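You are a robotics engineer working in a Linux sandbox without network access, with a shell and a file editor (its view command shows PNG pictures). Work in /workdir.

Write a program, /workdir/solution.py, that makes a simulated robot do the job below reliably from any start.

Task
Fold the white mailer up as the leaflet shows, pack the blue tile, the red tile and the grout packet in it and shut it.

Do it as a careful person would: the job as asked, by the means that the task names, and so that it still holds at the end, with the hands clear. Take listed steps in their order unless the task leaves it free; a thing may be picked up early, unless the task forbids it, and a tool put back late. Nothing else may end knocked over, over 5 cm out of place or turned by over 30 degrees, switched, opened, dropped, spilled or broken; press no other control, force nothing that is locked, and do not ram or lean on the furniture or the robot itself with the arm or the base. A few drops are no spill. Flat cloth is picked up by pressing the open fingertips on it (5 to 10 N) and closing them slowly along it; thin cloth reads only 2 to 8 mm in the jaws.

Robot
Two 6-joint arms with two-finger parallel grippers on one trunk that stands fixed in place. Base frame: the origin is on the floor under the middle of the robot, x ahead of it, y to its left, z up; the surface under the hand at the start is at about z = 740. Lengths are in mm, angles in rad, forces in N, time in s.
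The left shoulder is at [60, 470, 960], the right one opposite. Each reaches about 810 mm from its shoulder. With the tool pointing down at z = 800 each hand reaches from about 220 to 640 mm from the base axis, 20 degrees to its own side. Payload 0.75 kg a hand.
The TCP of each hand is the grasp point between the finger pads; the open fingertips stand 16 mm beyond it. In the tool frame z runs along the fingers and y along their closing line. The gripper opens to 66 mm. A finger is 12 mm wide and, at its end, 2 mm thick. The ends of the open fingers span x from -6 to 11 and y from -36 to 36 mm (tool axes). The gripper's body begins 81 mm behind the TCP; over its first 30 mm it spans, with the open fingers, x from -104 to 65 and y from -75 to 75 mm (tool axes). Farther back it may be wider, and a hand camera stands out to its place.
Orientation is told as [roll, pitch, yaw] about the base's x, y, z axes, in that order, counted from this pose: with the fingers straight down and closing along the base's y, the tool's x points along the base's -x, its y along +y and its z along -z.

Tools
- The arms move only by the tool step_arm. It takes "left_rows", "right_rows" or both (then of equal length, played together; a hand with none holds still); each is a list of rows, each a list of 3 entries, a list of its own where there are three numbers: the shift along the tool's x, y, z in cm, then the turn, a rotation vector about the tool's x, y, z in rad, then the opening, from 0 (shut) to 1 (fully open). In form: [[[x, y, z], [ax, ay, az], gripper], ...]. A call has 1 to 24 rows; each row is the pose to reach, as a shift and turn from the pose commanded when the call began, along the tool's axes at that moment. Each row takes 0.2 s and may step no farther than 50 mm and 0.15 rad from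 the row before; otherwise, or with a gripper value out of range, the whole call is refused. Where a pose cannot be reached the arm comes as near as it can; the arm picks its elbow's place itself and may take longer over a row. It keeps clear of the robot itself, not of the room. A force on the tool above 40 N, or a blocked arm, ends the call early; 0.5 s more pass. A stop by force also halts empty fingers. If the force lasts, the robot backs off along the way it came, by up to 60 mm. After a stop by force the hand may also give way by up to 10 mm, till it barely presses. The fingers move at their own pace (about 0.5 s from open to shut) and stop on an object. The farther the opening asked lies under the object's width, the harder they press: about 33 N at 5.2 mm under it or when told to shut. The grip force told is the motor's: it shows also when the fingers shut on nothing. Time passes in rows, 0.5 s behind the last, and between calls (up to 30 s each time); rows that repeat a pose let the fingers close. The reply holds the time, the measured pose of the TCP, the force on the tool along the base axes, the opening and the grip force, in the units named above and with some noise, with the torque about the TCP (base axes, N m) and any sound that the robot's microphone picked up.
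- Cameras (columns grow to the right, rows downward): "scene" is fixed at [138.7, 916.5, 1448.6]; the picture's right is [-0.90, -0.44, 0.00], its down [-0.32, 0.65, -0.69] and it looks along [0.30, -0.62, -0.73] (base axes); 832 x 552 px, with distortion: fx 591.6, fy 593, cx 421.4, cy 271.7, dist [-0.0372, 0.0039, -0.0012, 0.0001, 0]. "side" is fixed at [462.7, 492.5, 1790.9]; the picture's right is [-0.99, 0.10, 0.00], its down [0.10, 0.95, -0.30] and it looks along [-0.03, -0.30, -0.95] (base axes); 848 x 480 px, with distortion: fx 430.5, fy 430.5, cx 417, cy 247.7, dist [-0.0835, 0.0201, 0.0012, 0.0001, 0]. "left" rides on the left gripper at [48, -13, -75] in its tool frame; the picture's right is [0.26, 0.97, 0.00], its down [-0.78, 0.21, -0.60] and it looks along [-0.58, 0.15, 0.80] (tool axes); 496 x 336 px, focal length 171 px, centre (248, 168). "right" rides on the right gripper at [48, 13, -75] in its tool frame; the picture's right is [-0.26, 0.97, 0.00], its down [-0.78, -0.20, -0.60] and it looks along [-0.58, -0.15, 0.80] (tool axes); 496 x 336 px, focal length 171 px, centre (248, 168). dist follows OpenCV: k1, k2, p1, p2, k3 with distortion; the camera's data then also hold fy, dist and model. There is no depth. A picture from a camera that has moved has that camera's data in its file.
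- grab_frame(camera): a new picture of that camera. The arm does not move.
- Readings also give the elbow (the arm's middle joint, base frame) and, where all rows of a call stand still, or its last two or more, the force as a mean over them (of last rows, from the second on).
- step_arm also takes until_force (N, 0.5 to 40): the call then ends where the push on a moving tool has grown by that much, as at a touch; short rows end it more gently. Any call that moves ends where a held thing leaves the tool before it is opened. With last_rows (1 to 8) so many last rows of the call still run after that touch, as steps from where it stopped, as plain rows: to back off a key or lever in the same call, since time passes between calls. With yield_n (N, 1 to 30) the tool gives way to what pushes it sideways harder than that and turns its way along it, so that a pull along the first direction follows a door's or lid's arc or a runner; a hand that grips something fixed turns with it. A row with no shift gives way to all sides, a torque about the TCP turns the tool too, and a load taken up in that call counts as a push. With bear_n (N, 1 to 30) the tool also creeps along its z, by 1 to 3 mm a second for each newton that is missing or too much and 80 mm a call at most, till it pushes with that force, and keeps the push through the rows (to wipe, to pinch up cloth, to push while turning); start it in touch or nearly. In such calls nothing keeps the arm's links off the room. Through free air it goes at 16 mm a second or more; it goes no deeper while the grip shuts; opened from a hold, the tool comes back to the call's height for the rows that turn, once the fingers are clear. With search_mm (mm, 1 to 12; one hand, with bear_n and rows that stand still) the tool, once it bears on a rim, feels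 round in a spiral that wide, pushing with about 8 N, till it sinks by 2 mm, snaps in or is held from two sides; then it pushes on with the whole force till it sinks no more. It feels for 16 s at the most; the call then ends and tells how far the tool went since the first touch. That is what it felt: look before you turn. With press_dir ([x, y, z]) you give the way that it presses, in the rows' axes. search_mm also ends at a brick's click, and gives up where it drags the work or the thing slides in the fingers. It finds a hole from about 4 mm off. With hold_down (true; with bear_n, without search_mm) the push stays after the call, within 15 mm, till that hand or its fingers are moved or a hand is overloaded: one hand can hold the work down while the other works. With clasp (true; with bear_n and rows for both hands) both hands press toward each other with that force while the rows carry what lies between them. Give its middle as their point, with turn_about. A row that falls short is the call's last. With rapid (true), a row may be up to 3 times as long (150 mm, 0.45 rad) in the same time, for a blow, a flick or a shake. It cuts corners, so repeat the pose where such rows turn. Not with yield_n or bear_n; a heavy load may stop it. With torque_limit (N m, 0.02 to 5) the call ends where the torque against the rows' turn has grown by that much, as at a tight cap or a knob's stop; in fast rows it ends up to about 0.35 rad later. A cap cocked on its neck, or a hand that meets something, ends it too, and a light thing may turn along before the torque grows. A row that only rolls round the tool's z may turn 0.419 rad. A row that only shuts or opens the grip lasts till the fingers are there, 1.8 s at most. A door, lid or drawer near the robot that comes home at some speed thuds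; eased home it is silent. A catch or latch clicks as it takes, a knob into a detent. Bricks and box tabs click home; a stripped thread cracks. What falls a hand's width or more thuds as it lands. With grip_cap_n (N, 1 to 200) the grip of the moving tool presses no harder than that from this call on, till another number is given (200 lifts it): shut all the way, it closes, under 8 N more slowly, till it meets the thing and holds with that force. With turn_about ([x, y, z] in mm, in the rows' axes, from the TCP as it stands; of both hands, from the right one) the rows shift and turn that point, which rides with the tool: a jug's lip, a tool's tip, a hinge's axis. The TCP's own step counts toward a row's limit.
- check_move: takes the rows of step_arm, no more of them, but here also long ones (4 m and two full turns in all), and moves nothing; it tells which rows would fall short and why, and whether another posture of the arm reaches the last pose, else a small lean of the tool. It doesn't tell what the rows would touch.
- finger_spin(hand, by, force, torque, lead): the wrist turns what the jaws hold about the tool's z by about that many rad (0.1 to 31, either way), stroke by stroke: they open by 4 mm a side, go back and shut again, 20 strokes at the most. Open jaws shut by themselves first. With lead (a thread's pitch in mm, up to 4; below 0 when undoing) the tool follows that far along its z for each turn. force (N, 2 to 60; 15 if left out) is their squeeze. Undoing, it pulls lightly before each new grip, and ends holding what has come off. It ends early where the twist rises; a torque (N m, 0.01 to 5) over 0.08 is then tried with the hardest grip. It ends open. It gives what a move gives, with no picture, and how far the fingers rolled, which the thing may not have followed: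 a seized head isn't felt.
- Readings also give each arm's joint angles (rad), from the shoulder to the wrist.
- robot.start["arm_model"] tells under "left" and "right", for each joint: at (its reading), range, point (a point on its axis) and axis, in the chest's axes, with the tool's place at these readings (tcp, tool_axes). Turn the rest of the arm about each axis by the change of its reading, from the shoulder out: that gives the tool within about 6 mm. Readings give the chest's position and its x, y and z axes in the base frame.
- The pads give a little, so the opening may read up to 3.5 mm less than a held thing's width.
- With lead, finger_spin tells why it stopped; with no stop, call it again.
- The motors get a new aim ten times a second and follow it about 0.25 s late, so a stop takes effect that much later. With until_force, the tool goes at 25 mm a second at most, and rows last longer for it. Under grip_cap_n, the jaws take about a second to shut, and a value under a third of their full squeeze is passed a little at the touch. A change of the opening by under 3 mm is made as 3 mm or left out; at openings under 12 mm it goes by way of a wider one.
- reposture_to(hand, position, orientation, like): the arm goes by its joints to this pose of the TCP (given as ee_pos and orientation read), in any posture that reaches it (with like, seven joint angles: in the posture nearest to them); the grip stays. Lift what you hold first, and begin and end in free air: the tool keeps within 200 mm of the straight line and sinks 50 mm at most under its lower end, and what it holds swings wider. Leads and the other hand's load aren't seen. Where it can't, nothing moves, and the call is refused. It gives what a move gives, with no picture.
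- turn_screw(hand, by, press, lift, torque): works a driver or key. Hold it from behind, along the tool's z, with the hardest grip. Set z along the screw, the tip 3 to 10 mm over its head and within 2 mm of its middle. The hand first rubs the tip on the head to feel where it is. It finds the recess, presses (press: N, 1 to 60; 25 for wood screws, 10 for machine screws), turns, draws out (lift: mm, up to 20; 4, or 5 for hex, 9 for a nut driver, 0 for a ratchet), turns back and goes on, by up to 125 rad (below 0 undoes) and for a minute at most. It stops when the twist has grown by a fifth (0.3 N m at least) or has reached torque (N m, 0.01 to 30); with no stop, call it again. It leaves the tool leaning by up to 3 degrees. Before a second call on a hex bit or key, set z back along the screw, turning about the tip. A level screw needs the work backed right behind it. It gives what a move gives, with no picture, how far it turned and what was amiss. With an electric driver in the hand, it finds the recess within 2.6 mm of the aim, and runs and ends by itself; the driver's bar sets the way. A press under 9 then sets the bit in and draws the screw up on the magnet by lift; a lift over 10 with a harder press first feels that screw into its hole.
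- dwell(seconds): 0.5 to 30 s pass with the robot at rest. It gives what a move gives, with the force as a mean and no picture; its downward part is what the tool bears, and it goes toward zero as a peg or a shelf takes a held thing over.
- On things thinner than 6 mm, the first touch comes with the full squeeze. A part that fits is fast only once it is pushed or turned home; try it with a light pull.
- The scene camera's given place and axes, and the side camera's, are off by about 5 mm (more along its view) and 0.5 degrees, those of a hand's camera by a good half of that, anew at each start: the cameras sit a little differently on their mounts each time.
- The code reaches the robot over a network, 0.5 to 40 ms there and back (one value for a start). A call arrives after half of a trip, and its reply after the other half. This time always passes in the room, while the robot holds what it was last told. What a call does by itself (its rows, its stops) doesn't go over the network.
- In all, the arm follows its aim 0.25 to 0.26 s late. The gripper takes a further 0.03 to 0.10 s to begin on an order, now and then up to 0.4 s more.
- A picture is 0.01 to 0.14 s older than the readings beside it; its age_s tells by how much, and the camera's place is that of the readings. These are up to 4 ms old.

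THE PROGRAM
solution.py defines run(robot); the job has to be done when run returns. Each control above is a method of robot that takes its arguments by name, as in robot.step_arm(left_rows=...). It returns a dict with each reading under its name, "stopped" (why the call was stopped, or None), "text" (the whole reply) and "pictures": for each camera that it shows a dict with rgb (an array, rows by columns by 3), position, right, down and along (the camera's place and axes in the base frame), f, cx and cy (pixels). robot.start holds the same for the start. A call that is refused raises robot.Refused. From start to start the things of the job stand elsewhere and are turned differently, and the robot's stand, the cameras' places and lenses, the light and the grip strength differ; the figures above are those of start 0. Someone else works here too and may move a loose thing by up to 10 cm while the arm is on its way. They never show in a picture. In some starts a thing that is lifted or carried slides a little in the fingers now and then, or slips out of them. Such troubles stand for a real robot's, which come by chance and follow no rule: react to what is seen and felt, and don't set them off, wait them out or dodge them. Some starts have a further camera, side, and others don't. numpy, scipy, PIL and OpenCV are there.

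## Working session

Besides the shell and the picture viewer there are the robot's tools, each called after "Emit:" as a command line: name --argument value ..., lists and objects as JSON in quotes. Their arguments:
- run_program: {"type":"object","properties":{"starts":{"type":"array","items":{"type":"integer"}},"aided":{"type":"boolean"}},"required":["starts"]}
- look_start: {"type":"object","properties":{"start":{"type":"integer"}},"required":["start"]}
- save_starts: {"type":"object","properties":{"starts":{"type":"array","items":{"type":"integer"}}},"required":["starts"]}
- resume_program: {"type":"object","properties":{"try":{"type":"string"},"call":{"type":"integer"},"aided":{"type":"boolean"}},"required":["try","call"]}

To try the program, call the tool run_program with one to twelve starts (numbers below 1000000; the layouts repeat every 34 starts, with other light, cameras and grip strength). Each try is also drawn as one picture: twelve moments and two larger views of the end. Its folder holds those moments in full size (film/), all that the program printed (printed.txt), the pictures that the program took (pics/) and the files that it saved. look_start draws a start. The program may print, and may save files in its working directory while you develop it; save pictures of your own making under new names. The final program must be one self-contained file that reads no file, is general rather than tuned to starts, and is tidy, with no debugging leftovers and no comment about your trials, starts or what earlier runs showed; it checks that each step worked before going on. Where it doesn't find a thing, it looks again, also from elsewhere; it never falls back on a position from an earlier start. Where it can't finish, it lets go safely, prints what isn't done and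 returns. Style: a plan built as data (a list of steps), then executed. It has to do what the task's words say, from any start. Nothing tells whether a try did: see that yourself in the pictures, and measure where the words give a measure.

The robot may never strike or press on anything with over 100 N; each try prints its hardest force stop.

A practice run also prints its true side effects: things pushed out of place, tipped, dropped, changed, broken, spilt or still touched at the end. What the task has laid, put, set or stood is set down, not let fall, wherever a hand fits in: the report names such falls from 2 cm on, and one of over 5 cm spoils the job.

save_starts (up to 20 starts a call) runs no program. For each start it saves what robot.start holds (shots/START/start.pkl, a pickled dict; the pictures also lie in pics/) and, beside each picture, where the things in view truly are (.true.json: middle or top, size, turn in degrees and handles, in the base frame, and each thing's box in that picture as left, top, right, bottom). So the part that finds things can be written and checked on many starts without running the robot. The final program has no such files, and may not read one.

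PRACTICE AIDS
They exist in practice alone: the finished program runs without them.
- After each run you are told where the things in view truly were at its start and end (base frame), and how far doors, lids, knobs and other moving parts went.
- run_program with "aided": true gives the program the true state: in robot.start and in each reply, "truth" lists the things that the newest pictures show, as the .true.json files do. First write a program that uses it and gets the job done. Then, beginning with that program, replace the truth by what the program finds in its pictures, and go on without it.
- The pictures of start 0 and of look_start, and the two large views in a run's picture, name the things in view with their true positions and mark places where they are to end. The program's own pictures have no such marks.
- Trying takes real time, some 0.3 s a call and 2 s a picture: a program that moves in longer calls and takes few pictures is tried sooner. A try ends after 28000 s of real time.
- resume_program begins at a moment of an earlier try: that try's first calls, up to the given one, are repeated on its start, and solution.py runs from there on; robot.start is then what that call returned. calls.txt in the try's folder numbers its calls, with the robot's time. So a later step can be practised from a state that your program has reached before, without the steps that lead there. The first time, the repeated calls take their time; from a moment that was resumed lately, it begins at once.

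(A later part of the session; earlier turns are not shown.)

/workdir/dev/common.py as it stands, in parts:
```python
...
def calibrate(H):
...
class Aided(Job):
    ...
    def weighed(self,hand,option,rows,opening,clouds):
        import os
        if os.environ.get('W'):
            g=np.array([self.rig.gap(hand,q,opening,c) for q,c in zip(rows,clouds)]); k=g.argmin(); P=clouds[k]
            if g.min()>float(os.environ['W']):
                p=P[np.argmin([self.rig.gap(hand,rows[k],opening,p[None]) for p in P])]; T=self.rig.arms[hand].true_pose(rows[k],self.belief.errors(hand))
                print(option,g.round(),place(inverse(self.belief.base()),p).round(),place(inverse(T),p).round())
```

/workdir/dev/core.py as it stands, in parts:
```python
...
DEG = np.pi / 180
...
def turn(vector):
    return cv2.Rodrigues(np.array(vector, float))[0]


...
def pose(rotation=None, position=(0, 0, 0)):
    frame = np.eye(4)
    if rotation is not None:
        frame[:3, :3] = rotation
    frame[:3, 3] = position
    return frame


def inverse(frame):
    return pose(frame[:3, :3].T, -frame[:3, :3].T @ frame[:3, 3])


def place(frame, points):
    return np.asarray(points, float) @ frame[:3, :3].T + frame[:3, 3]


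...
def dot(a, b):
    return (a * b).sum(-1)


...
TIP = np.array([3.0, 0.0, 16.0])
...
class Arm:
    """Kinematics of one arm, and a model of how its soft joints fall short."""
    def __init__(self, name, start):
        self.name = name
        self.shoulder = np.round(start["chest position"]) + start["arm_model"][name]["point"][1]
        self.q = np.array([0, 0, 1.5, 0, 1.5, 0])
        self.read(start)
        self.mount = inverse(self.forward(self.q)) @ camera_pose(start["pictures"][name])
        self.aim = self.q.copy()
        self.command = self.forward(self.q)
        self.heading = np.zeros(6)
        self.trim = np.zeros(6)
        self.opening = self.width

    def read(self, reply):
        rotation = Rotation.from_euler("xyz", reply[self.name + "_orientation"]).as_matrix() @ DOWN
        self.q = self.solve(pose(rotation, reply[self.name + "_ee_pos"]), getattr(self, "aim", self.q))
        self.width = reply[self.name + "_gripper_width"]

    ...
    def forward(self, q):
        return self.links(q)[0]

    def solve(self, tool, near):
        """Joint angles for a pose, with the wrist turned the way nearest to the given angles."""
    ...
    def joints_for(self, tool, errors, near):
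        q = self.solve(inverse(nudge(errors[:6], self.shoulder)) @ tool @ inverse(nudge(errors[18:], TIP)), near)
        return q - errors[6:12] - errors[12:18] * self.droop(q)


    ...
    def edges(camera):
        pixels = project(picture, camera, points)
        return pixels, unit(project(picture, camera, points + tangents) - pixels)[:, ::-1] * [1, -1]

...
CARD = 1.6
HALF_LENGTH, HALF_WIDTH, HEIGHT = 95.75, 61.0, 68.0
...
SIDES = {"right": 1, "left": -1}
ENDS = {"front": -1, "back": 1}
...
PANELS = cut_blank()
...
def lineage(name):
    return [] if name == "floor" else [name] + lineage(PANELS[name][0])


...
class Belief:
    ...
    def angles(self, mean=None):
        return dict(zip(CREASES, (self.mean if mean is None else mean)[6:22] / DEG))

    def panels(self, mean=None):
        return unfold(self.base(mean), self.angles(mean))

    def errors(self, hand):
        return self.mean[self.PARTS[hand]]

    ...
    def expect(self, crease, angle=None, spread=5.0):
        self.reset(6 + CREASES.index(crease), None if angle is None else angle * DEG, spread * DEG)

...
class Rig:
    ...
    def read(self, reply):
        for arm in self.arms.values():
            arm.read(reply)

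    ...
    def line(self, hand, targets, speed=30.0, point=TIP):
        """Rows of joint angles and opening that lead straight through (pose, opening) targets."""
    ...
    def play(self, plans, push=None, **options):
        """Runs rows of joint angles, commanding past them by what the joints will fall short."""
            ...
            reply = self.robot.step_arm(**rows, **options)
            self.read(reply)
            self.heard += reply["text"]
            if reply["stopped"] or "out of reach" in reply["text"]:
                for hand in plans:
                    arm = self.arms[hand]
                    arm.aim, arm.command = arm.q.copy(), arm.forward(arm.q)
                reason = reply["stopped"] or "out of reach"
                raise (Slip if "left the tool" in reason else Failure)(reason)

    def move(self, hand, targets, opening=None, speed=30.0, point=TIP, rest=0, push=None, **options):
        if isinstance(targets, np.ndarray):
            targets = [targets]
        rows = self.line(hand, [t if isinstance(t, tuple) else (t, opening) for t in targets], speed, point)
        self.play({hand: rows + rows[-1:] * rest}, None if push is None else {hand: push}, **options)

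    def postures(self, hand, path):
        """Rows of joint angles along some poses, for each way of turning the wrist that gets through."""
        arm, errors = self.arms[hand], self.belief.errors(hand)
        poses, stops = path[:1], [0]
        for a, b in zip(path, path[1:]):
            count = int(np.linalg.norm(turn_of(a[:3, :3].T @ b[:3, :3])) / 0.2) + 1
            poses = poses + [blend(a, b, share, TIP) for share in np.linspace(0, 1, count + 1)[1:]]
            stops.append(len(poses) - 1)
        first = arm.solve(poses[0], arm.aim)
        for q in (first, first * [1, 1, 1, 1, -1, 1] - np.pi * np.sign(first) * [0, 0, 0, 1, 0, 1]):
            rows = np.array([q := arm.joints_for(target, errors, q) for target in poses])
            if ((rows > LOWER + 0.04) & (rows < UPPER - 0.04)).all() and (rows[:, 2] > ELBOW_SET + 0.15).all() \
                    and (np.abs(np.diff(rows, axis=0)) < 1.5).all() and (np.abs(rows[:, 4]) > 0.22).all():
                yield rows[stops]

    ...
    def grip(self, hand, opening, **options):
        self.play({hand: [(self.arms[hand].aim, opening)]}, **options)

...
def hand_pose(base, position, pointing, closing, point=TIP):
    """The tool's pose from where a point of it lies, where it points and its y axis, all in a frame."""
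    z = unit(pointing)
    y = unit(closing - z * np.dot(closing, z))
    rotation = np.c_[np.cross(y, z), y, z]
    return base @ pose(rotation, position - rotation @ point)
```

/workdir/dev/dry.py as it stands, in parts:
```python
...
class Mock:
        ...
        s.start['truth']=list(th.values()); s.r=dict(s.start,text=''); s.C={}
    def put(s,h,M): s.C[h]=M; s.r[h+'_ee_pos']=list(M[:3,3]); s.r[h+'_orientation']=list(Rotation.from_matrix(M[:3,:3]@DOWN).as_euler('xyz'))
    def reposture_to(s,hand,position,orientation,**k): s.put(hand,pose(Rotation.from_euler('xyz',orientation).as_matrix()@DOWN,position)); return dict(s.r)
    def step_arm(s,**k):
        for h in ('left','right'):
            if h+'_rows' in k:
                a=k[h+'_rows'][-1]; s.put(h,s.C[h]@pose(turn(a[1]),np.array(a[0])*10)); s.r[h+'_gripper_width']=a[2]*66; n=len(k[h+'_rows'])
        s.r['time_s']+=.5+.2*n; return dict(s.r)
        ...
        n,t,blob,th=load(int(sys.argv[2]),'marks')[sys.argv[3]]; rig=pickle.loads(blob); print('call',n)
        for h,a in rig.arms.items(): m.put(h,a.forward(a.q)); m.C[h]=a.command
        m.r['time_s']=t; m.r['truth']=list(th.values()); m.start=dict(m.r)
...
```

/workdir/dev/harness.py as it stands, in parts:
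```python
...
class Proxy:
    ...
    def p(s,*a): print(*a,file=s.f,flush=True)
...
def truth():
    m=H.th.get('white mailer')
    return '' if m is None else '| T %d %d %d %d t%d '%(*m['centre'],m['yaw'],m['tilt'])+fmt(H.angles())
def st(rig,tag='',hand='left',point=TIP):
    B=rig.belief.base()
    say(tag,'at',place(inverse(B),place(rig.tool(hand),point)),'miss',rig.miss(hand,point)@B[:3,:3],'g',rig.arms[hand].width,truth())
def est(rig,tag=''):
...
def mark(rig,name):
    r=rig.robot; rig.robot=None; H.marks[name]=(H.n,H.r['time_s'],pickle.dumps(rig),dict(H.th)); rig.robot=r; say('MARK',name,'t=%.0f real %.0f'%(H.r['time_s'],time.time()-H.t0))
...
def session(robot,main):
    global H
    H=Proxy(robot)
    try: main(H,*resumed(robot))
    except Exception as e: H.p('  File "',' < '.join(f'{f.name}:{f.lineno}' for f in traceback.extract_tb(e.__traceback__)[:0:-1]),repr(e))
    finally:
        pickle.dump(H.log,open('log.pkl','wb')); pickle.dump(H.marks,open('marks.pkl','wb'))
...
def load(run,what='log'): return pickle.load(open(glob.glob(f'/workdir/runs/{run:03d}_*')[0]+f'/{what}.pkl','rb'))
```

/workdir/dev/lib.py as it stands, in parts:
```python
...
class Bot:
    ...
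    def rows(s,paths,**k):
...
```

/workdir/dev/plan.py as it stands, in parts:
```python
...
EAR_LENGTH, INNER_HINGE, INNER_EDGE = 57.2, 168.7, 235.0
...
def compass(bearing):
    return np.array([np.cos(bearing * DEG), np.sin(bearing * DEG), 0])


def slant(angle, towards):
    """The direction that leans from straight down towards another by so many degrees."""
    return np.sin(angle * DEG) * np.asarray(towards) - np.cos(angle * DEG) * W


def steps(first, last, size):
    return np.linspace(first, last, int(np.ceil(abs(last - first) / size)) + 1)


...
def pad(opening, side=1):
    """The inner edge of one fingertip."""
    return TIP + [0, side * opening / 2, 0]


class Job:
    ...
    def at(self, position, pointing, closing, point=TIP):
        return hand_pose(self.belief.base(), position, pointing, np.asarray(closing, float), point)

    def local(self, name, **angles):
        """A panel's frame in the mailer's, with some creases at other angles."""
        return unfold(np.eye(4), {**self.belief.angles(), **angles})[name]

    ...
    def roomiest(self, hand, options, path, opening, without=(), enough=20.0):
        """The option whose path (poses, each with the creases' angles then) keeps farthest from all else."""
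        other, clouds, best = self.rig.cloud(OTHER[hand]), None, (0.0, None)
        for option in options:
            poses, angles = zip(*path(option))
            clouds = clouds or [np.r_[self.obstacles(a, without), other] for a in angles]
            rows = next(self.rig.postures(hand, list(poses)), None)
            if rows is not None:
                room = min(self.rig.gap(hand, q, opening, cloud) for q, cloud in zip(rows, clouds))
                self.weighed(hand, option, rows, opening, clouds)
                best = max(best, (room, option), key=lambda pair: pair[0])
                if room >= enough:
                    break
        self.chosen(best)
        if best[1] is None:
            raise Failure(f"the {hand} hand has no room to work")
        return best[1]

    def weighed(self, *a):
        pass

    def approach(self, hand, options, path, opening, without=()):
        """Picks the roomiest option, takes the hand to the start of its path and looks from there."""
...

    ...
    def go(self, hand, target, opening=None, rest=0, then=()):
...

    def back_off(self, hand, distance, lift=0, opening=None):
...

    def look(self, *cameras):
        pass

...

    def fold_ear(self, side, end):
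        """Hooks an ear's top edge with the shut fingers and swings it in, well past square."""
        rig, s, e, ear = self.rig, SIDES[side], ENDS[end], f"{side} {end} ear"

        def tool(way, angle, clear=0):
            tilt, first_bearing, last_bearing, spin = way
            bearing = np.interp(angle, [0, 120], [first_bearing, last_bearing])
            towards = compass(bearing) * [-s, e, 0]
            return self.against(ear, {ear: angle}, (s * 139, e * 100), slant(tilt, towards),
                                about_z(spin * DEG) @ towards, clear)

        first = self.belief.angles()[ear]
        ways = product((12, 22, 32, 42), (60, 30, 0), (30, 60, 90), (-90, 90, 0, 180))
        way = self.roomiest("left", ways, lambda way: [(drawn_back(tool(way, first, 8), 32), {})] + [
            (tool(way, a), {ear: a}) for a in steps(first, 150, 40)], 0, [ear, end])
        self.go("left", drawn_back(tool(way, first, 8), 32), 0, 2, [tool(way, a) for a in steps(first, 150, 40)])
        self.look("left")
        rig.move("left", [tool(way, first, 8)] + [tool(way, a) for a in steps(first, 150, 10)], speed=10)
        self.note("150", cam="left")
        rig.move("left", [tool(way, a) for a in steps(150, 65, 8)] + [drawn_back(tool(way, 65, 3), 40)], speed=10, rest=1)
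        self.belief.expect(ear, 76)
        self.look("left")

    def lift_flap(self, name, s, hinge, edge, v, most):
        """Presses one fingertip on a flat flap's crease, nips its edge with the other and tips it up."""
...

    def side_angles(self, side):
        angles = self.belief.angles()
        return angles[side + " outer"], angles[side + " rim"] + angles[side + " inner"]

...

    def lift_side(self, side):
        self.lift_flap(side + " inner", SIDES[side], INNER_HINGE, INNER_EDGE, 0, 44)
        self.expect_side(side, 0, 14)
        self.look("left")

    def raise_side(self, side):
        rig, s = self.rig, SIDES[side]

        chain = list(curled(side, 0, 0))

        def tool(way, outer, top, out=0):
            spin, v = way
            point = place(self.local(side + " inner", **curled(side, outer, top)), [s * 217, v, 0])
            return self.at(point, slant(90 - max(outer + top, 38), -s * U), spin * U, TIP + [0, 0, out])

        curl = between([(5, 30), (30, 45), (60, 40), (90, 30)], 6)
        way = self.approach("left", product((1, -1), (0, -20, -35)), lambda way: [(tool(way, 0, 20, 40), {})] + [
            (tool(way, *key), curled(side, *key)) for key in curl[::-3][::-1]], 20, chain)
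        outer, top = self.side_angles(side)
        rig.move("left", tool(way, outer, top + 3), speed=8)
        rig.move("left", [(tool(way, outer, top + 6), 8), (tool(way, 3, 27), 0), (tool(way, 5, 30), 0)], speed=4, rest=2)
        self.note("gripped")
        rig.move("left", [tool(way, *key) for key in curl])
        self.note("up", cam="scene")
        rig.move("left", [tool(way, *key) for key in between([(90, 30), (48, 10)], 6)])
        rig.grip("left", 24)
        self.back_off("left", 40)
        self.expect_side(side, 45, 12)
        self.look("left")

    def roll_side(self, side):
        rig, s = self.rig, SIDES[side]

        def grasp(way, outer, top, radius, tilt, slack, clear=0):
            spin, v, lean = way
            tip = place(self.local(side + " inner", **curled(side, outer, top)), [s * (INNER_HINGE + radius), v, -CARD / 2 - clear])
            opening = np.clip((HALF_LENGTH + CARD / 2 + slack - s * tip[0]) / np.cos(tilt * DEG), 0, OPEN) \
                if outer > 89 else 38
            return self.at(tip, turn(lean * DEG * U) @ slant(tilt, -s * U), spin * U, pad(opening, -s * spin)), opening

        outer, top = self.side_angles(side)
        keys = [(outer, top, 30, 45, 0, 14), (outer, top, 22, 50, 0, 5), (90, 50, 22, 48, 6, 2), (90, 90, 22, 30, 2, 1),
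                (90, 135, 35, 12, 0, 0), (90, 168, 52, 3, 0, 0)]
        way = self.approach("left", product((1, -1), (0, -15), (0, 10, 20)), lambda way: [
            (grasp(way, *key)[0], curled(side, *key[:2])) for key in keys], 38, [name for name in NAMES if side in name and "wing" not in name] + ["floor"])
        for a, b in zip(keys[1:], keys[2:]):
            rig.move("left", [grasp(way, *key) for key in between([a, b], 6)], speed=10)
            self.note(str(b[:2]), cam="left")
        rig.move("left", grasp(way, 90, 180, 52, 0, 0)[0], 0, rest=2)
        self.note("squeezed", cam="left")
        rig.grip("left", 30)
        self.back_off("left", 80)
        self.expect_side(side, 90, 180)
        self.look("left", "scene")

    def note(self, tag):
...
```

View /workdir/view/sheet.png

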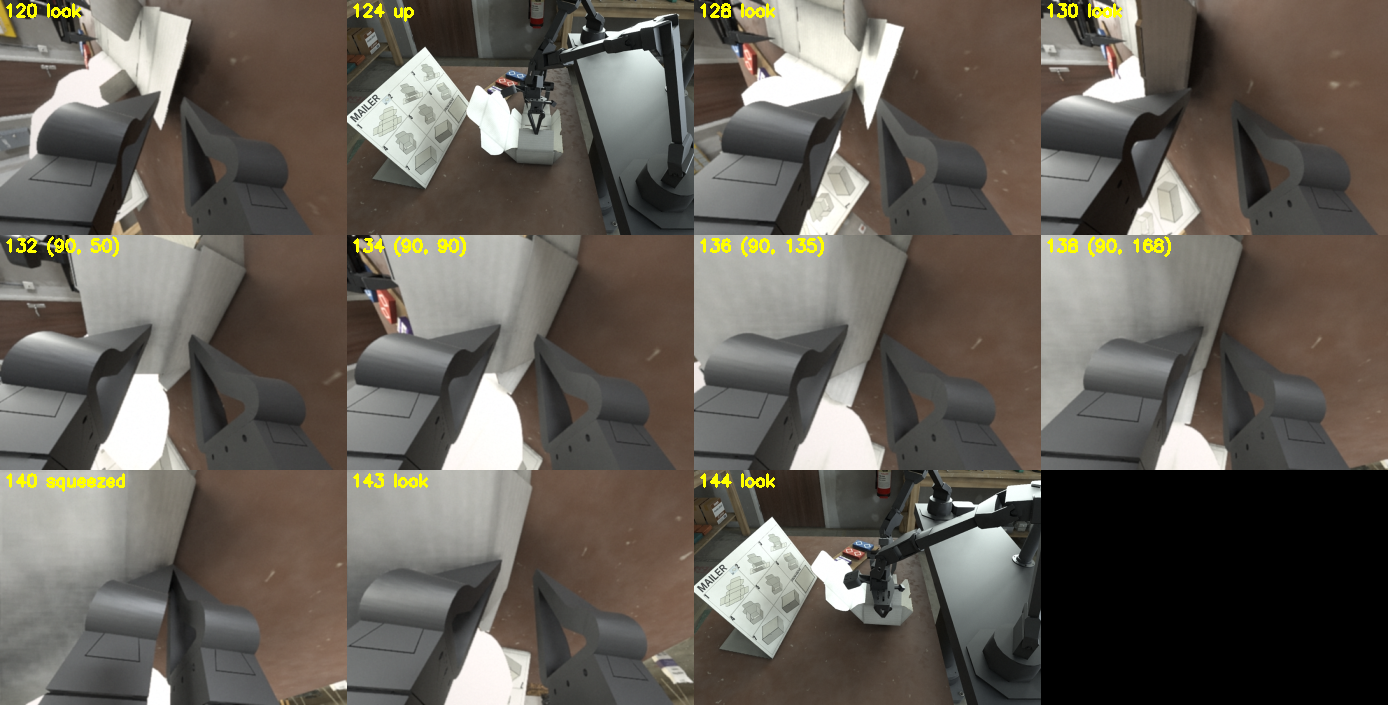

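```bash
cd /workdir/dev
cp plan.py plan_old.py
python3 - <<'E'
s=open('plan.py').read()
a=s.index("    def fold_ear"); b=s.index("    def side_angles")
new='''    def lift_flap(self, name, radius, spots, most, keep_hold=False):
        """Catches a flat flap's edge with one fingertip, takes a deeper hold and swings the flap over."""
        rig, gap = self.rig, 36
        _, pivot, axis, _ = PANELS[name]
        axis = np.array([*axis, 0.0])
        out = np.cross(W, axis)
        tipped = np.arcsin(np.interp(radius, [57, 139], [34, 60]) / radius) / DEG

        def tool(way, reach, height):
            spot, spin, lean = way
            pointing = turn(lean * DEG * np.clip(height / 60, 0, 1) * U) @ slant(6, -out)
            return self.at(np.r_[pivot, 0] + spot * np.abs(axis) + reach * out + height * W, pointing, spin * out, pad(gap, spin))

        def swung(way, angle, depth, inset=0):
            a, b = angle * DEG, max(angle, 78) * DEG
            return tool(way, (radius - inset) * np.cos(a) - depth * np.cos(b) + CARD / 2 * np.sin(a),
                        max((radius - inset) * np.sin(a) - depth * np.sin(b), 2))

        def path(way):
            return [(tool(way, radius + 4, 45), {})] + [(swung(way, a, 12), {name: a}) for a in steps(0, most, 30)]

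        moving = [other for other, frame in self.belief.panels().items() if name in lineage(other) and "ear" not in other or frame[2, 2] > 0.9]
        way = self.approach("left", product(spots, (1, -1), (0, 20)), path, gap, moving)
        rig.move("left", [tool(way, radius + 4, 8)], speed=15)
        rig.move("left", [tool(way, radius + 4, -1.5), tool(way, radius - 4, -1.5)], speed=3)
        self.note("nipped")
        rig.play({"left": rig.line("left", [(tool(way, radius - 4, h), gap) for h in (-0.5, 0.5, 2)] + [(swung(way, a, 0, 3.5), gap) for a in steps(4, tipped, 5)])})
        self.note("tipped")
        rig.move("left", [swung(way, a, 0, 2) for a in steps(tipped, tipped / 2, 6)] + [swung(way, tipped / 2, 0, -7), tool(way, radius + 4, 2)], speed=8)
        self.note("reseated")
        rig.move("left", [swung(way, a, 12) for a in steps(5, most, 8)])
        self.note("most", cam="left")
        if keep_hold:
            rig.move("left", [(self.at(np.r_[pivot, 0] + way[0] * np.abs(axis) + (radius - 14) * W, -W, way[1] * out, pad(g, way[1])), g) for g in steps(gap, 0, 6)], rest=2)
            self.belief.expect(name, most)
            self.note("held")
            return
        rest = 0.55 * (most - 8)
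        rig.move("left", [swung(way, a, 12) for a in steps(most, rest - 12, 8)])
        self.back_off("left", 30)
        self.belief.expect(name, rest)
        self.look("left")

    def fold_ear(self, side, end):
        self.lift_flap(f"{side} {end} ear", EAR_LENGTH, ENDS[end] * np.array([88, 78, 100]), 146)

    def raise_front(self):
        self.lift_flap("front", HEIGHT, (-35, -50), 90, True)

    def on_ears(self, way, raised=0.0, height=0.0):
        """The pose and opening in which the right hand's fingers lie across the right ears' top edges."""
        tilt, skew = way
        upright = {"front": 90, "back": 90}
        front, back = (place(self.local(f"right {end} ear", **upright), [125, e * 125.3, 0]) for end, e in ENDS.items())
        depths = np.array([14 + skew, 14])
        touches = np.c_[7.8 + 0.2 * depths, [0, 0], 16 - depths]
        span = np.sqrt(dot(back - front, back - front) - dot(*[touches[1] - touches[0]] * 2))
        opening = span - (1.2 + 0.27 * depths).sum()
        touches[:, 1] = (opening / 2 + 1.2 + 0.27 * depths) * [-1, 1]
        inside = hand_pose(np.eye(4), touches[0], W, touches[1] - touches[0], np.zeros(3))
        lift = turn(raised * DEG * U)
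        return self.at(front + height * W, lift @ slant(tilt, -U), lift @ (back - front), np.zeros(3)) @ inverse(inside), opening

    def hold_front(self):
        rig = self.rig
        up = {"front": 90, "back": 90}
        self.hold = way = self.roomiest("right", product((62, 55), (15, 25, 5)), lambda way: [
            (self.on_ears(way, 22, 30)[0], {}), (self.on_ears(way, 22)[0], up), (self.on_ears(way)[0], up)], 48, ["right front ear", "right back ear"])
        self.back_off("right", 10, 15)
        self.go("right", *self.on_ears(way, 22, 30), 2, [self.on_ears(way)[0]])
        self.look("right")
        rig.move("right", [self.on_ears(way, 22)], speed=6)
        self.note("touch", "right")
        rig.move("right", [self.on_ears(way, 22)], push=[0, 0, -6])
        self.note("pressed", "right", "right")
        rig.grip("left", 24)
        self.back_off("left", 40)
        self.look("left")

    def raise_back(self):
        rig, ear = self.rig, "left back ear"

        def tool(way, wall, out=0):
            lean, spin = way
            frame = self.local(ear, back=wall)
            pointing = frame[:3, :3] @ compass(-lean)
            return self.at(place(frame, [-130, 104, 0]), pointing, spin * frame[:3, 2], TIP + [0, 0, out])

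        way = self.approach("left", product((40, 35, 30, 25), (1, -1)), lambda way: [(tool(way, 0, 40), {})] + [
            (tool(way, a), {"back": a}) for a in steps(0, 90, 15)], 24, [ear])
        rig.move("left", tool(way, 0), speed=10)
        rig.grip("left", 0)
        self.note("gripped")
        rig.move("left", [tool(way, a) for a in steps(0, 45, 5)])
        self.note("45", cam="right")
        rig.move("left", [tool(way, a) for a in steps(45, 91, 5)])
        self.note("90", cam="right")
        self.belief.expect("back", 90)
        rig.move("right", [self.on_ears(self.hold, a) for a in steps(22, 0, 3)], push=[0, 0, -6])
        rig.move("right", [self.on_ears(self.hold)], push=[0, 0, -12])
        self.note("both", "right", "right")
        rig.grip("left", 20)
        self.back_off("left", 40)
        self.look("left", "scene")

'''
s=s[:a]+new+s[b:]
a=s.index("    def lift_side"); b=s.index("    def roll_side")
s=s[:a]+'''    def raise_side(self, side):
        self.lift_flap(side + " outer", INNER_EDGE - HALF_LENGTH, (0, -10), 90)

'''+s[b:]
s=s.replace('''keys = [(outer, top, 30, 45, 0, 14), (outer, top, 22, 50, 0, 5), (90, 50, 22, 48, 6, 2), (90, 90, 22, 30, 2, 1),
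                (90, 135, 35, 12, 0, 0), (90, 168, 52, 3, 0, 0)]''','''keys = [(outer, top, 30, 50, 0, 14), (outer, top, 25, 52, 0, 5), (90, 50, 28, 52, 3, 2), (90, 90, 35, 27, 0, 1),
                (90, 135, 45, 8, 0, 0), (90, 168, 52, 3, 0, 0)]''').replace("product((1, -1), (0, -15), (0, 10, 20))","product((1, -1), (0, -15), (0, 12, 24))")
open('plan.py','w').write(s)
E
cat > exp.py <<'E'
from common import *
def run(robot): session(robot,main)
def main(H,rig,at):
    if rig is None: rig=calibrate(H); at='cal'
    J=rig.__dict__.setdefault('job',Aided(rig)); b=rig.belief
    P=[('cal',),('hold',J.hold_blank),('lfe',J.fold_ear,'left','front'),('lbe',J.fold_ear,'left','back'),('rbe',J.fold_ear,'right','back'),('rfe',J.fold_ear,'right','front'),
       ('front',J.raise_front),('hfront',J.hold_front),('back',J.raise_back),('lup',J.raise_side,'left'),('lroll',J.roll_side,'left')]
    for n,f,*a in P[[p[0] for p in P].index(at)+1:]: f(*a); mark(rig,n)
E
python3 dry.py 5 13 cal | tail -20; grep -E "chose|MARK" /tmp/dry/log.txt
```

```text
call 36
  File " roomiest:82 < approach:90 < raise_back:206 < main:8 Failure('the left hand has no room to work')

40 MARK hold t=89 real 0
40 chose 21 (np.int64(-88), 1, 0)
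49 MARK lfe t=107 real 0
49 chose 21 (np.int64(88), 1, 0)
58 MARK lbe t=127 real 1
58 chose 20 (np.int64(88), 1, 0)
68 MARK rbe t=150 real 1
68 chose 21 (np.int64(-100), -1, 0)
78 MARK rfe t=177 real 1
78 chose 16 (-50, 1, 0)
86 MARK front t=194 real 2
86 chose 9 (55, 5)
94 MARK hfront t=208 real 2
94 chose 0 None
```

```bash
cd /workdir/dev; W=-50 python3 dry.py 5 13 cal | tail -16
```

```text
(-35, 1, 0) [33. 16. 24. 42. 43.] [ 95. -63.   9.] [133. -46.  16.]
(-35, 1, 20) [11. 15. 14. 28. 44.] [ 95. -63.   9.] [133. -34.  75.]
(-35, -1, 0) [33. 15. 24. 48. 49.] [ 95. -63.   9.] [-127.   46.   16.]
(-35, -1, 20) [11. 14. 13. 27. 47.] [ 95. -63.   9.] [-127.   34.   75.]
(-50, 1, 0) [33. 16. 25. 28. 29.] [ 95. -63.   9.] [148. -46.  16.]
(-50, 1, 20) [11. 15. 14. 28. 31.] [ 95. -63.   9.] [148. -34.  75.]
(-50, -1, 0) [33. 15. 24. 34. 35.] [ 95. -63.   9.] [-142.   46.   16.]
(-50, -1, 20) [11. 14. 13. 28. 36.] [ 95. -63.   9.] [-142.   34.   75.]
(62, 15) [26. -1. -8.] [235.  -3.   1.] [-107.  -10. -101.]
(62, 25) [ 23.  -2. -13.] [225.   0.   1.] [-102.  -11. -102.]
(62, 5) [29.  2. -6.] [235.  18.   1.] [-109.   15.  -91.]
(55, 15) [30.  6.  2.] [235. -13.   1.] [-117.  -20.  -86.]
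(55, 25) [26.  1. -3.] [225.  15.   1.] [-112.    3.  -88.]
(55, 5) [34. 12.  9.] [237. -25.   1.] [-119.  -27.  -77.]
  File " roomiest:82 < approach:90 < raise_back:206 < main:8 Failure('the left hand has no room to work')
```

```bash
cd /workdir/dev; sed -i 's/(opening \/ 2 + 1.2 + 0.27 \* depths) \* \[-1, 1\]/(opening \/ 2 + 1.2 + 0.27 * depths) * [1, -1]/' plan.py
python3 - <<'E'
s=open('plan.py').read()
s=s.replace('''            if rows is not None:
                room = min(''','''            if rows is None:
                self.weighed(hand, option, None, opening, poses)
            else:
                room = min(''')
open('plan.py','w').write(s)
s=open('common.py').read()
s=s.replace('''        if os.environ.get('W'):
''','''        if os.environ.get('W') and rows is None:
            q=np.array([0,0,1.5,0,1.5,0]); Q=np.array([q:=self.rig.arms[hand].joints_for(t,self.belief.errors(hand),q) for t in clouds]); print(option,'no posture',Q[:,2].min().round(2),Q[:,3],Q[:,4],Q[:,5])
        elif os.environ.get('W'):
''')
open('common.py','w').write(s)
E
W=-50 python3 dry.py 5 13 cal | tail -16
```

```text
(-35, 1, 0) [33. 16. 24. 42. 43.] [ 95. -63.   9.] [133. -46.  16.]
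(-35, 1, 20) [11. 15. 14. 28. 44.] [ 95. -63.   9.] [133. -34.  75.]
(-35, -1, 0) [33. 15. 24. 48. 49.] [ 95. -63.   9.] [-127.   46.   16.]
(-35, -1, 20) [11. 14. 13. 27. 47.] [ 95. -63.   9.] [-127.   34.   75.]
(-50, 1, 0) [33. 16. 25. 28. 29.] [ 95. -63.   9.] [148. -46.  16.]
(-50, 1, 20) [11. 15. 14. 28. 31.] [ 95. -63.   9.] [148. -34.  75.]
(-50, -1, 0) [33. 15. 24. 34. 35.] [ 95. -63.   9.] [-142.   46.   16.]
(-50, -1, 20) [11. 14. 13. 28. 36.] [ 95. -63.   9.] [-142.   34.   75.]
(62, 15) [30.  6. -5.] [148.  61. 129.] [-26. -58. -84.]
(62, 25) [ 26.   0. -12.] [148.  61. 129.] [-28. -57. -94.]
(62, 5) [34. 13. -0.] [148.  61. 140.] [-34. -60. -79.]
(55, 15) [ 30.   5. -15.] [148.  61. 140.] [-25. -58. -94.]
(55, 25) [ 26.   1. -15.] [148.  61. 129.] [-19. -58. -98.]
(55, 5) [34. 11. -7.] [148.  61. 150.] [-33. -60. -90.]
  File " roomiest:84 < hold_front:186 < main:8 Failure('the right hand has no room to work')
```

```bash
cd /workdir/dev; python3 - <<'E'
s=open('plan.py').read()
s=s.replace("hand_pose(np.eye(4), touches[0], W, touches[1] - touches[0], np.zeros(3))","hand_pose(np.eye(4), touches[0], touches[1] - touches[0], W, np.zeros(3))")
s=s.replace("lift @ slant(tilt, -U), lift @ (back - front), np.zeros(3))","lift @ (back - front), lift @ slant(tilt, -U), np.zeros(3))")
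open('plan.py','w').write(s)
E
W=-50 python3 dry.py 5 13 cal | tail -16
```

```text
(62, 15) [28. 12. 11.] [148.  61. 150.] [-45. -74. -69.]
(62, 25) [22.  7. 12.] [ 91. -61.  69.] [ -0.  58. -32.]
(62, 5) [34. 17.  4.] [148.  61. 150.] [-43. -66. -76.]
(55, 15) no posture 1.26 [0.3 0.3 1.7] [-0.2 -0.3  0.2] [-0.8 -0.8 -1.9]
(55, 25) no posture 1.27 [0.7 0.7 0.5] [-0.4 -0.4 -0.1] [-1.1 -1.1 -0.7]
(55, 5) no posture 1.2 [-1.  -0.7 -1.7] [-0.1 -0.2 -0.4] [0.4 0.2 1.4]
(40, 1) no posture 0.2 [-0.3 -0.3 -0.2 -0.2 -0.2 -0.3  3.1  3. ] [2.3 2.  1.5 1.1 0.8 0.3 0.2 0.7] [ 3.   3.1 -3.1 -3.1 -3.  -3.  -0.1  0. ]
(40, -1) no posture 0.2 [-0.3 -0.3 -0.2 -0.2 -0.2 -0.2 -0.1 -0.2] [ 2.3  2.   1.6  1.2  0.8  0.4 -0.1 -0.6] [-0.2 -0.1  0.   0.1  0.1  0.1 -0.   0.1]
(35, 1) no posture 0.59 [-0.3 -0.3 -0.2 -0.2 -0.3 -0.4  3.1  3. ] [2.  1.8 1.4 1.  0.6 0.2 0.3 0.9] [ 3.   3.1 -3.1 -3.1 -3.  -2.8 -0.1  0. ]
(35, -1) no posture 0.48 [-0.3 -0.3 -0.2 -0.2 -0.2 -0.4 -0.1 -0.2] [ 2.1  1.8  1.4  1.   0.6  0.2 -0.3 -0.8] [-0.1 -0.1  0.   0.1  0.1  0.3 -0.   0. ]
(30, 1) no posture 0.83 [-0.3 -0.3 -0.2 -0.3 -0.3 -1.3  3.1  3. ] [1.8 1.7 1.3 0.9 0.5 0.1 0.5 1.1] [ 3.1  3.1 -3.1 -3.  -3.  -1.9 -0.1 -0. ]
(30, -1) no posture 0.76 [-0.3 -0.3 -0.2 -0.2 -0.3 -1.  -0.1 -0.2] [ 1.9  1.7  1.3  0.9  0.5  0.1 -0.4 -1. ] [-0.1 -0.   0.   0.1  0.2  0.9 -0.   0. ]
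(25, 1) no posture 1.01 [-0.3 -0.3 -0.3 -0.3 -0.4 -2.8  3.1  3. ] [1.7 1.5 1.2 0.8 0.4 0.2 0.7 1.2] [ 3.1  3.1 -3.1 -3.  -2.9 -0.5 -0.1 -0. ]
(25, -1) no posture 0.96 [-0.3 -0.3 -0.2 -0.3 -0.4  0.4 -0.1 -0.2] [ 1.7  1.6  1.2  0.8  0.4 -0.1 -0.6 -1.2] [-0.1 -0.   0.   0.1  0.2 -0.5 -0.  -0. ]
  File " roomiest:84 < approach:92 < raise_back:208 < main:8 Failure('the left hand has no room to work')
```

```bash
cd /workdir/dev; python3 - <<'E'
from harness import *
for n in (0,5,9):
    s=pickle.load(open(f'/workdir/shots/{n}/start.pkl','rb'))
    for h in ('left','right'):
        a=Arm(h,s); print(np.round(a.q,3).tolist(),[ (k,s[k]) for k in s if 'joint' in k and h in k])
print([k for k in s]); print(s['text'][-600:])
E
```

```text
[-0.434, -0.151, 1.828, 0.002, 1.477, -0.433] [('left_joint angles', [0.433, -0.152, 0.0, 1.829, -0.002, 1.477, 0.431])]
[1.016, 0.857, 0.507, 0.001, 1.797, 1.012] [('right_joint angles', [1.016, 0.857, 0.0, 0.51, 0.0, 1.796, 1.012])]
[-0.887, 0.18, 1.467, 0.001, 1.509, -0.885] [('left_joint angles', [0.887, 0.18, 0.0, 1.468, 0.0, 1.51, 0.883])]
[0.775, 0.383, 1.35, -0.0, 1.425, 0.771] [('right_joint angles', [0.775, 0.384, 0.0, 1.349, 0.0, 1.426, 0.77])]
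[-0.688, 0.041, 1.513, -0.001, 1.602, -0.686] [('left_joint angles', [0.688, 0.04, 0.0, 1.513, 0.002, 1.602, 0.686])]
[0.955, 0.507, 1.116, -0.001, 1.535, 0.951] [('right_joint angles', [0.955, 0.506, 0.0, 1.117, 0.0, 1.534, 0.951])]
['stopped', 'text', 'time_s', 'left_ee_pos', 'left_orientation', 'left_wrist_force', 'left_ft_torque', 'left_gripper_width', 'left_grasp_force', 'left_joint angles', 'left_elbow', 'right_ee_pos', 'right_orientation', 'right_wrist_force', 'right_ft_torque', 'right_gripper_width', 'right_grasp_force', 'right_joint angles', 'right_elbow', 'chest position', 'chest axes', 'pictures', 'arm_model']
.2, -1.3]
left_ft_torque: [-0.04, -0.02, -0.01]
left_gripper_width: 66.1
left_grasp_force: 0.1
left_joint angles: [0.688, 0.04, 0.0, 1.513, 0.002, 1.602, 0.686]
left_elbow: [115.2, 424.0, 1256.9]
right_ee_pos: [345.3, -66.8, 978.1]
right_orientation: [-0.014, 0.009, 0.004]
right_wrist_force: [-0.1, -0.3, -1.0]
right_ft_torque: [-0.01, 0.01, -0.01]
right_gripper_width: 66.1
right_grasp_force: 0.1
right_joint angles: [0.955, 0.506, 0.0, 1.117, 0.0, 1.534, 0.951]
right_elbow: [173.9, -308.8, 1193.1]
chest position: [-0.0, 0.1, 960.0]
chest axes: [[1.0, 0.0, 0.0], [0.0, 1.0, 0.0], [0.0, 0.0, 1.0]]
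```

```bash
cd /workdir/dev; python3 - <<'E'
s=open('core.py').read()
s=s.replace('''        self.q = np.array([0, 0, 1.5, 0, 1.5, 0])
        self.read(start)''','''        self.read(start)''')
s=s.replace('''        self.q = self.solve(pose(rotation, reply[self.name + "_ee_pos"]), getattr(self, "aim", self.q))''','''        joints = np.delete(reply[self.name + "_joint angles"], 2)
        joints[[0, 3, 5]] *= SIDES[self.name]
        self.q = self.solve(pose(rotation, reply[self.name + "_ee_pos"]), joints)''')
s=s.replace("np.abs(rows[:, 4]) > 0.22","np.abs(rows[:, 4]) > 0.12")
s=s.replace('''                raise (Slip if "left the tool" in reason else Failure)(reason)
''','''                raise (Slip if "left the tool" in reason else Failure)(reason)
        for arm in map(self.arms.get, plans):
            arm.aim = arm.solve(arm.forward(arm.aim), arm.q)
''')
s=s.replace("/ 0.2) + 1\n            poses = poses","/ 0.12) + 1\n            poses = poses")
open('core.py','w').write(s)
s=open('plan.py').read()
s=s.replace('''            lean, spin = way
            frame = self.local(ear, back=wall)''','''            lean, spin, swing = way
            frame = self.local(ear, **{"back": wall, ear: self.belief.angles()[ear] + swing * np.interp(wall, [0, 60, 90], [0, 1, 0])})''').replace("product((40, 35, 30, 25), (1, -1))","product((40, 35, 30, 25), (1, -1), (0, 8, 16))")
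open('plan.py','w').write(s)
s=open('dry.py').read()
s=s.replace('''    def put(s,h,M): s.C[h]=M;''','''    def put(s,h,M,near=None):
        s.q[h]=s.A[h].solve(M,s.q[h] if near is None else near); j=s.q[h].copy(); j[[0,3,5]]*=SIDES[h]; s.r[h+'_joint angles']=np.insert(j,2,0)
        s.C[h]=M;''').replace("s.C={}\n","s.C={}; s.A={h:Arm(h,s.start) for h in SIDES}; s.q={h:s.A[h].q for h in SIDES}\n")
s=s.replace("a=k[h+'_rows'][-1]; s.put(h,s.C[h]@pose(turn(a[1]),np.array(a[0])*10)); s.r","C=s.C[h]\n                for a in k[h+'_rows']: s.put(h,C@pose(turn(a[1]),np.array(a[0])*10))\n                s.r").replace("m.put(h,a.forward(a.q))","m.put(h,a.forward(a.q),a.q)")
open('dry.py','w').write(s)
s=open('harness.py').read()
s=s.replace("'g',rig.arms[hand].width,truth())","'g',rig.arms[hand].width,'q45',rig.arms[hand].q[3:5],truth())")
open('harness.py','w').write(s)
E
W=-50 python3 dry.py 5 13 cal | tail -42 | cut -c1-170
```

```text
(np.int64(-100), 1, 20) [11.  0.  4.  9. 11. 10.  7.] [94. 63.  3.] [166. -36.  22.]
(np.int64(-100), -1, 0) [30. 21. 30. 35. 44. 45. 45.] [94. 63.  3.] [-160.   36.   20.]
(-35, 1, 0) [33. 16. 24. 42. 43.] [ 95. -63.   9.] [133. -46.  16.]
(-35, 1, 20) [11. 15. 14. 28. 44.] [ 95. -63.   9.] [133. -34.  75.]
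(-35, -1, 0) [33. 15. 24. 48. 49.] [ 95. -63.   9.] [-127.   46.   16.]
(-35, -1, 20) [11. 14. 13. 27. 47.] [ 95. -63.   9.] [-127.   34.   75.]
(-50, 1, 0) [33. 16. 25. 28. 29.] [ 95. -63.   9.] [148. -46.  16.]
(-50, 1, 20) [11. 15. 14. 28. 31.] [ 95. -63.   9.] [148. -34.  75.]
(-50, -1, 0) [33. 15. 24. 34. 35.] [ 95. -63.   9.] [-142.   46.   16.]
(-50, -1, 20) [11. 14. 13. 28. 36.] [ 95. -63.   9.] [-142.   34.   75.]
(62, 15) [28. 12. 11.] [148.  61. 150.] [-45. -74. -69.]
(62, 25) [22.  7. 12.] [ 91. -61.  69.] [ -0.  58. -32.]
(62, 5) [34. 17.  4.] [148.  61. 150.] [-43. -66. -76.]
(55, 15) [28. 11.  3.] [148.  61. 160.] [-43. -77. -80.]
(55, 25) no posture 1.27 [0.7 0.7 0.5] [-0.4 -0.4 -0.1] [-1.1 -1.1 -0.7]
(55, 5) [34. 17. -3.] [148.  61. 150.] [-33. -67. -82.]
(40, 1, 0) no posture 0.2 [-0.3 -0.3 -0.2 -0.2 -0.2 -0.3  3.1  3. ] [2.3 2.  1.5 1.1 0.8 0.3 0.2 0.7] [ 3.   3.1 -3.1 -3.1 -3.  -3.  -0.1  0. ]
(40, 1, 8) no posture 0.2 [-0.3 -0.3 -0.2 -0.2 -0.1  0.1  2.6  3. ] [2.3 2.  1.5 1.2 0.8 0.4 0.2 0.7] [3.  3.1 3.1 3.1 3.  2.8 0.4 0. ]
(40, 1, 16) no posture 0.2 [-0.3 -0.3 -0.2 -0.1  0.   0.4  2.2  3. ] [2.3 2.  1.5 1.2 0.8 0.5 0.2 0.7] [3.  3.1 3.1 3.  2.8 2.3 0.7 0. ]
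(40, -1, 0) no posture 0.2 [-0.3 -0.3 -0.2 -0.2 -0.2 -0.2 -0.1 -0.2] [ 2.3  2.   1.6  1.2  0.8  0.4 -0.1 -0.6] [-0.2 -0.1  0.   0.1  0.1  0.1 -0.   0.1]
(40, -1, 8) no posture 0.2 [-0.3 -0.3 -0.2 -0.2 -0.1  0.2 -0.7 -0.2] [ 2.3  2.   1.6  1.2  0.8  0.4 -0.1 -0.6] [-0.2 -0.1 -0.  -0.  -0.1 -0.4  0.5  0.1]
(40, -1, 16) no posture 0.2 [-0.3 -0.3 -0.2 -0.1  0.   0.4  2.   2.9] [2.3 2.  1.6 1.2 0.8 0.5 0.2 0.7] [-0.2 -0.1 -0.1 -0.1 -0.3 -0.8 -2.3 -3.1]
(35, 1, 0) no posture 0.59 [-0.3 -0.3 -0.2 -0.2 -0.3 -0.4  3.1  3. ] [2.  1.8 1.4 1.  0.6 0.2 0.3 0.9] [ 3.   3.1 -3.1 -3.1 -3.  -2.8 -0.1  0. ]
(35, 1, 8) no posture 0.59 [-0.3 -0.3 -0.2 -0.2 -0.1  0.4  2.8  3. ] [2.  1.8 1.4 1.  0.6 0.2 0.3 0.9] [3.  3.1 3.1 3.1 3.  2.5 0.2 0. ]
(35, 1, 16) no posture 0.59 [-0.3 -0.3 -0.2 -0.1  0.1  0.7  2.5  3. ] [2.  1.8 1.4 1.  0.7 0.4 0.4 0.9] [3.  3.1 3.1 3.  2.8 2.1 0.4 0. ]
(35, -1, 0) no posture 0.48 [-0.3 -0.3 -0.2 -0.2 -0.2 -0.4 -0.1 -0.2] [ 2.1  1.8  1.4  1.   0.6  0.2 -0.3 -0.8] [-0.1 -0.1  0.   0.1  0.1  0.3 -0.   0. ]
(35, -1, 8) no posture 0.48 [-0.3 -0.3 -0.2 -0.2 -0.1  0.4 -0.4 -0.2] [ 2.1  1.8  1.4  1.   0.6  0.3 -0.3 -0.8] [-0.1 -0.1 -0.  -0.  -0.1 -0.6  0.2  0. ]
(35, -1, 16) no posture 0.48 [-0.3 -0.3 -0.2 -0.1  0.1  0.7  2.4  3. ] [2.1 1.8 1.4 1.1 0.7 0.4 0.3 0.9] [-0.1 -0.1 -0.1 -0.1 -0.4 -1.1 -2.7 -3.1]
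(30, 1, 0) no posture 0.83 [-0.3 -0.3 -0.2 -0.3 -0.3 -1.3  3.1  3. ] [1.8 1.7 1.3 0.9 0.5 0.1 0.5 1.1] [ 3.1  3.1 -3.1 -3.  -3.  -1.9 -0.1 -0. ]
(30, 1, 8) no posture 0.83 [-0.3 -0.3 -0.2 -0.2 -0.1  1.1  2.8  3. ] [1.8 1.7 1.3 0.9 0.5 0.1 0.5 1.1] [ 3.1  3.1  3.1  3.1  3.   1.8  0.1 -0. ]
(30, 1, 16) no posture 0.83 [-0.3 -0.3 -0.2 -0.1  0.1  1.1  2.6  3. ] [1.8 1.7 1.3 0.9 0.5 0.3 0.5 1.1] [ 3.1  3.1  3.1  3.   2.7  1.6  0.2 -0. ]
(30, -1, 0) no posture 0.76 [-0.3 -0.3 -0.2 -0.2 -0.3 -1.  -0.1 -0.2] [ 1.9  1.7  1.3  0.9  0.5  0.1 -0.4 -1. ] [-0.1 -0.   0.   0.1  0.2  0.9 -0.   0. ]
(30, -1, 8) no posture 0.76 [-0.3 -0.3 -0.2 -0.2 -0.1  0.9 -0.3 -0.2] [ 1.9  1.7  1.3  0.9  0.5  0.2 -0.4 -1. ] [-0.1 -0.  -0.  -0.  -0.2 -1.2  0.1  0. ]
(30, -1, 16) no posture 0.76 [-0.3 -0.3 -0.2 -0.1  0.2  1.   2.6  3. ] [1.9 1.7 1.3 0.9 0.6 0.3 0.5 1. ] [-0.1 -0.  -0.1 -0.2 -0.4 -1.4 -2.9 -3.1]
(25, 1, 0) no posture 1.01 [-0.3 -0.3 -0.3 -0.3 -0.4 -2.8  3.1  3. ] [1.7 1.5 1.2 0.8 0.4 0.2 0.7 1.2] [ 3.1  3.1 -3.1 -3.  -2.9 -0.5 -0.1 -0. ]
(25, 1, 8) no posture 1.01 [-0.3 -0.3 -0.2 -0.2 -0.   2.1  2.9  3. ] [1.7 1.5 1.2 0.8 0.4 0.2 0.7 1.2] [ 3.1  3.1 -3.1  3.1  3.   0.7  0.  -0. ]
(25, 1, 16) no posture 1.01 [-0.3 -0.3 -0.2 -0.1  0.3  1.6  2.7  3. ] [1.7 1.5 1.2 0.8 0.4 0.3 0.7 1.2] [ 3.1  3.1  3.1  3.   2.6  1.1  0.1 -0. ]
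(25, -1, 0) no posture 0.96 [-0.3 -0.3 -0.2 -0.3 -0.4  0.4 -0.1 -0.2] [ 1.7  1.6  1.2  0.8  0.4 -0.1 -0.6 -1.2] [-0.1 -0.   0.   0.1  0.2 -0.5 -0.  -0. ]
(25, -1, 8) no posture 0.96 [-0.3 -0.3 -0.2 -0.2 -0.  -1.2 -0.3 -0.2] [ 1.7  1.6  1.2  0.8  0.4 -0.1 -0.6 -1.2] [-0.1 -0.  -0.  -0.  -0.2  0.9  0.1 -0. ]
(25, -1, 16) no posture 0.96 [-0.3 -0.3 -0.2 -0.1  0.3  1.5  2.7  3. ] [1.7 1.6 1.2 0.8 0.4 0.3 0.6 1.2] [-0.1 -0.  -0.1 -0.2 -0.6 -1.9 -3.   3.1]
  File " roomiest:84 < approach:92 < raise_back:208 < main:8 Failure('the left hand has no room to work')
```

```bash
cd /workdir/dev; python3 - <<'E'
s=open('plan.py').read()
s=s.replace('''            lean, spin, swing = way
            frame = self.local(ear, **{"back": wall, ear: self.belief.angles()[ear] + swing * np.interp(wall, [0, 60, 90], [0, 1, 0])})
            pointing = frame[:3, :3] @ compass(-lean)''','''            first_lean, last_lean, spin = way
            frame = self.local(ear, back=wall)
            pointing = frame[:3, :3] @ compass(-max(first_lean, wall - last_lean))''').replace("product((40, 35, 30, 25), (1, -1), (0, 8, 16))","product((35, 30, 25, 20), (38, 32, 26), (1, -1))")
open('plan.py','w').write(s)
E
python3 dry.py 5 13 cal | tail; grep -E "chose" /tmp/dry/log.txt | tail -4
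```

```text
call 36
  File " roomiest:84 < approach:92 < raise_back:208 < main:8 Failure('the left hand has no room to work')

68 chose 21 (np.int64(-100), -1, 0)
78 chose 16 (-50, 1, 0)
86 chose 11 (62, 15)
93 chose 0 None
```

```bash
cd /workdir/dev; W=-50 python3 dry.py 5 13 cal | grep ", -1)" | tail -12 | cut -c1-170
```

```text
(35, 38, -1) no posture 0.48 [-0.3 -0.3 -0.2 -0.2 -0.2 -0.4 -0.1 -0.4] [ 2.1  1.8  1.4  1.   0.6  0.2 -0.2 -0.2] [-0.1 -0.1  0.   0.1  0.1  0.3 -0.   0.2]
(35, 32, -1) no posture 0.48 [-0.3 -0.3 -0.2 -0.2 -0.2 -0.4 -0.1 -0.9] [ 2.1  1.8  1.4  1.   0.6  0.2 -0.  -0.1] [-0.1 -0.1  0.   0.1  0.1  0.3 -0.   0.8]
(35, 26, -1) no posture 0.48 [-0.3 -0.3 -0.2 -0.2 -0.2 -0.4 -0.1  0.5] [2.1 1.8 1.4 1.  0.6 0.2 0.2 0.2] [-0.1 -0.1  0.   0.1  0.1  0.3 -0.  -0.6]
(30, 38, -1) no posture 0.76 [-0.3 -0.3 -0.2 -0.2 -0.3 -1.  -0.1 -0.4] [ 1.9  1.7  1.3  0.9  0.5  0.1 -0.2 -0.2] [-0.1 -0.   0.   0.1  0.2  0.9 -0.   0.2]
(30, 32, -1) no posture 0.76 [-0.3 -0.3 -0.2 -0.2 -0.3 -1.  -0.1 -0.9] [ 1.9  1.7  1.3  0.9  0.5  0.1 -0.  -0.1] [-0.1 -0.   0.   0.1  0.2  0.9 -0.   0.8]
(30, 26, -1) [ 60.  35.  35.  35.  35.  35.  16. -16.] [-84.  61. 196.] [ -99.   -9. -103.]
(25, 38, -1) no posture 0.96 [-0.3 -0.3 -0.2 -0.3 -0.4  0.4 -0.1 -0.4] [ 1.7  1.6  1.2  0.8  0.4 -0.1 -0.2 -0.2] [-0.1 -0.   0.   0.1  0.2 -0.5 -0.   0.2]
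(25, 32, -1) no posture 0.96 [-0.3 -0.3 -0.2 -0.3 -0.4 -1.9 -0.1 -0.9] [ 1.7  1.6  1.2  0.8  0.4  0.1 -0.  -0.1] [-0.1 -0.   0.   0.1  0.2  1.8 -0.   0.8]
(25, 26, -1) [ 60.  36.  36.  36.  36.  35.  16. -16.] [-84.  61. 196.] [ -99.   -9. -103.]
(20, 38, -1) no posture 1.12 [-0.2 -0.3 -0.3 -0.3 -0.5  0.2 -0.1 -0.4] [ 1.5  1.4  1.   0.7  0.2 -0.2 -0.2 -0.2] [-0.  -0.   0.   0.1  0.4 -0.3 -0.   0.2]
(20, 32, -1) no posture 1.12 [-0.2 -0.3 -0.3 -0.3 -0.5 -1.9 -0.1 -0.9] [ 1.5  1.4  1.   0.7  0.2  0.1 -0.  -0.1] [-0.  -0.   0.   0.1  0.4  1.8 -0.   0.8]
(20, 26, -1) [ 60.  37.  37.  37.  37.  35.  16. -16.] [-84.  61. 196.] [ -99.   -9. -103.]
```

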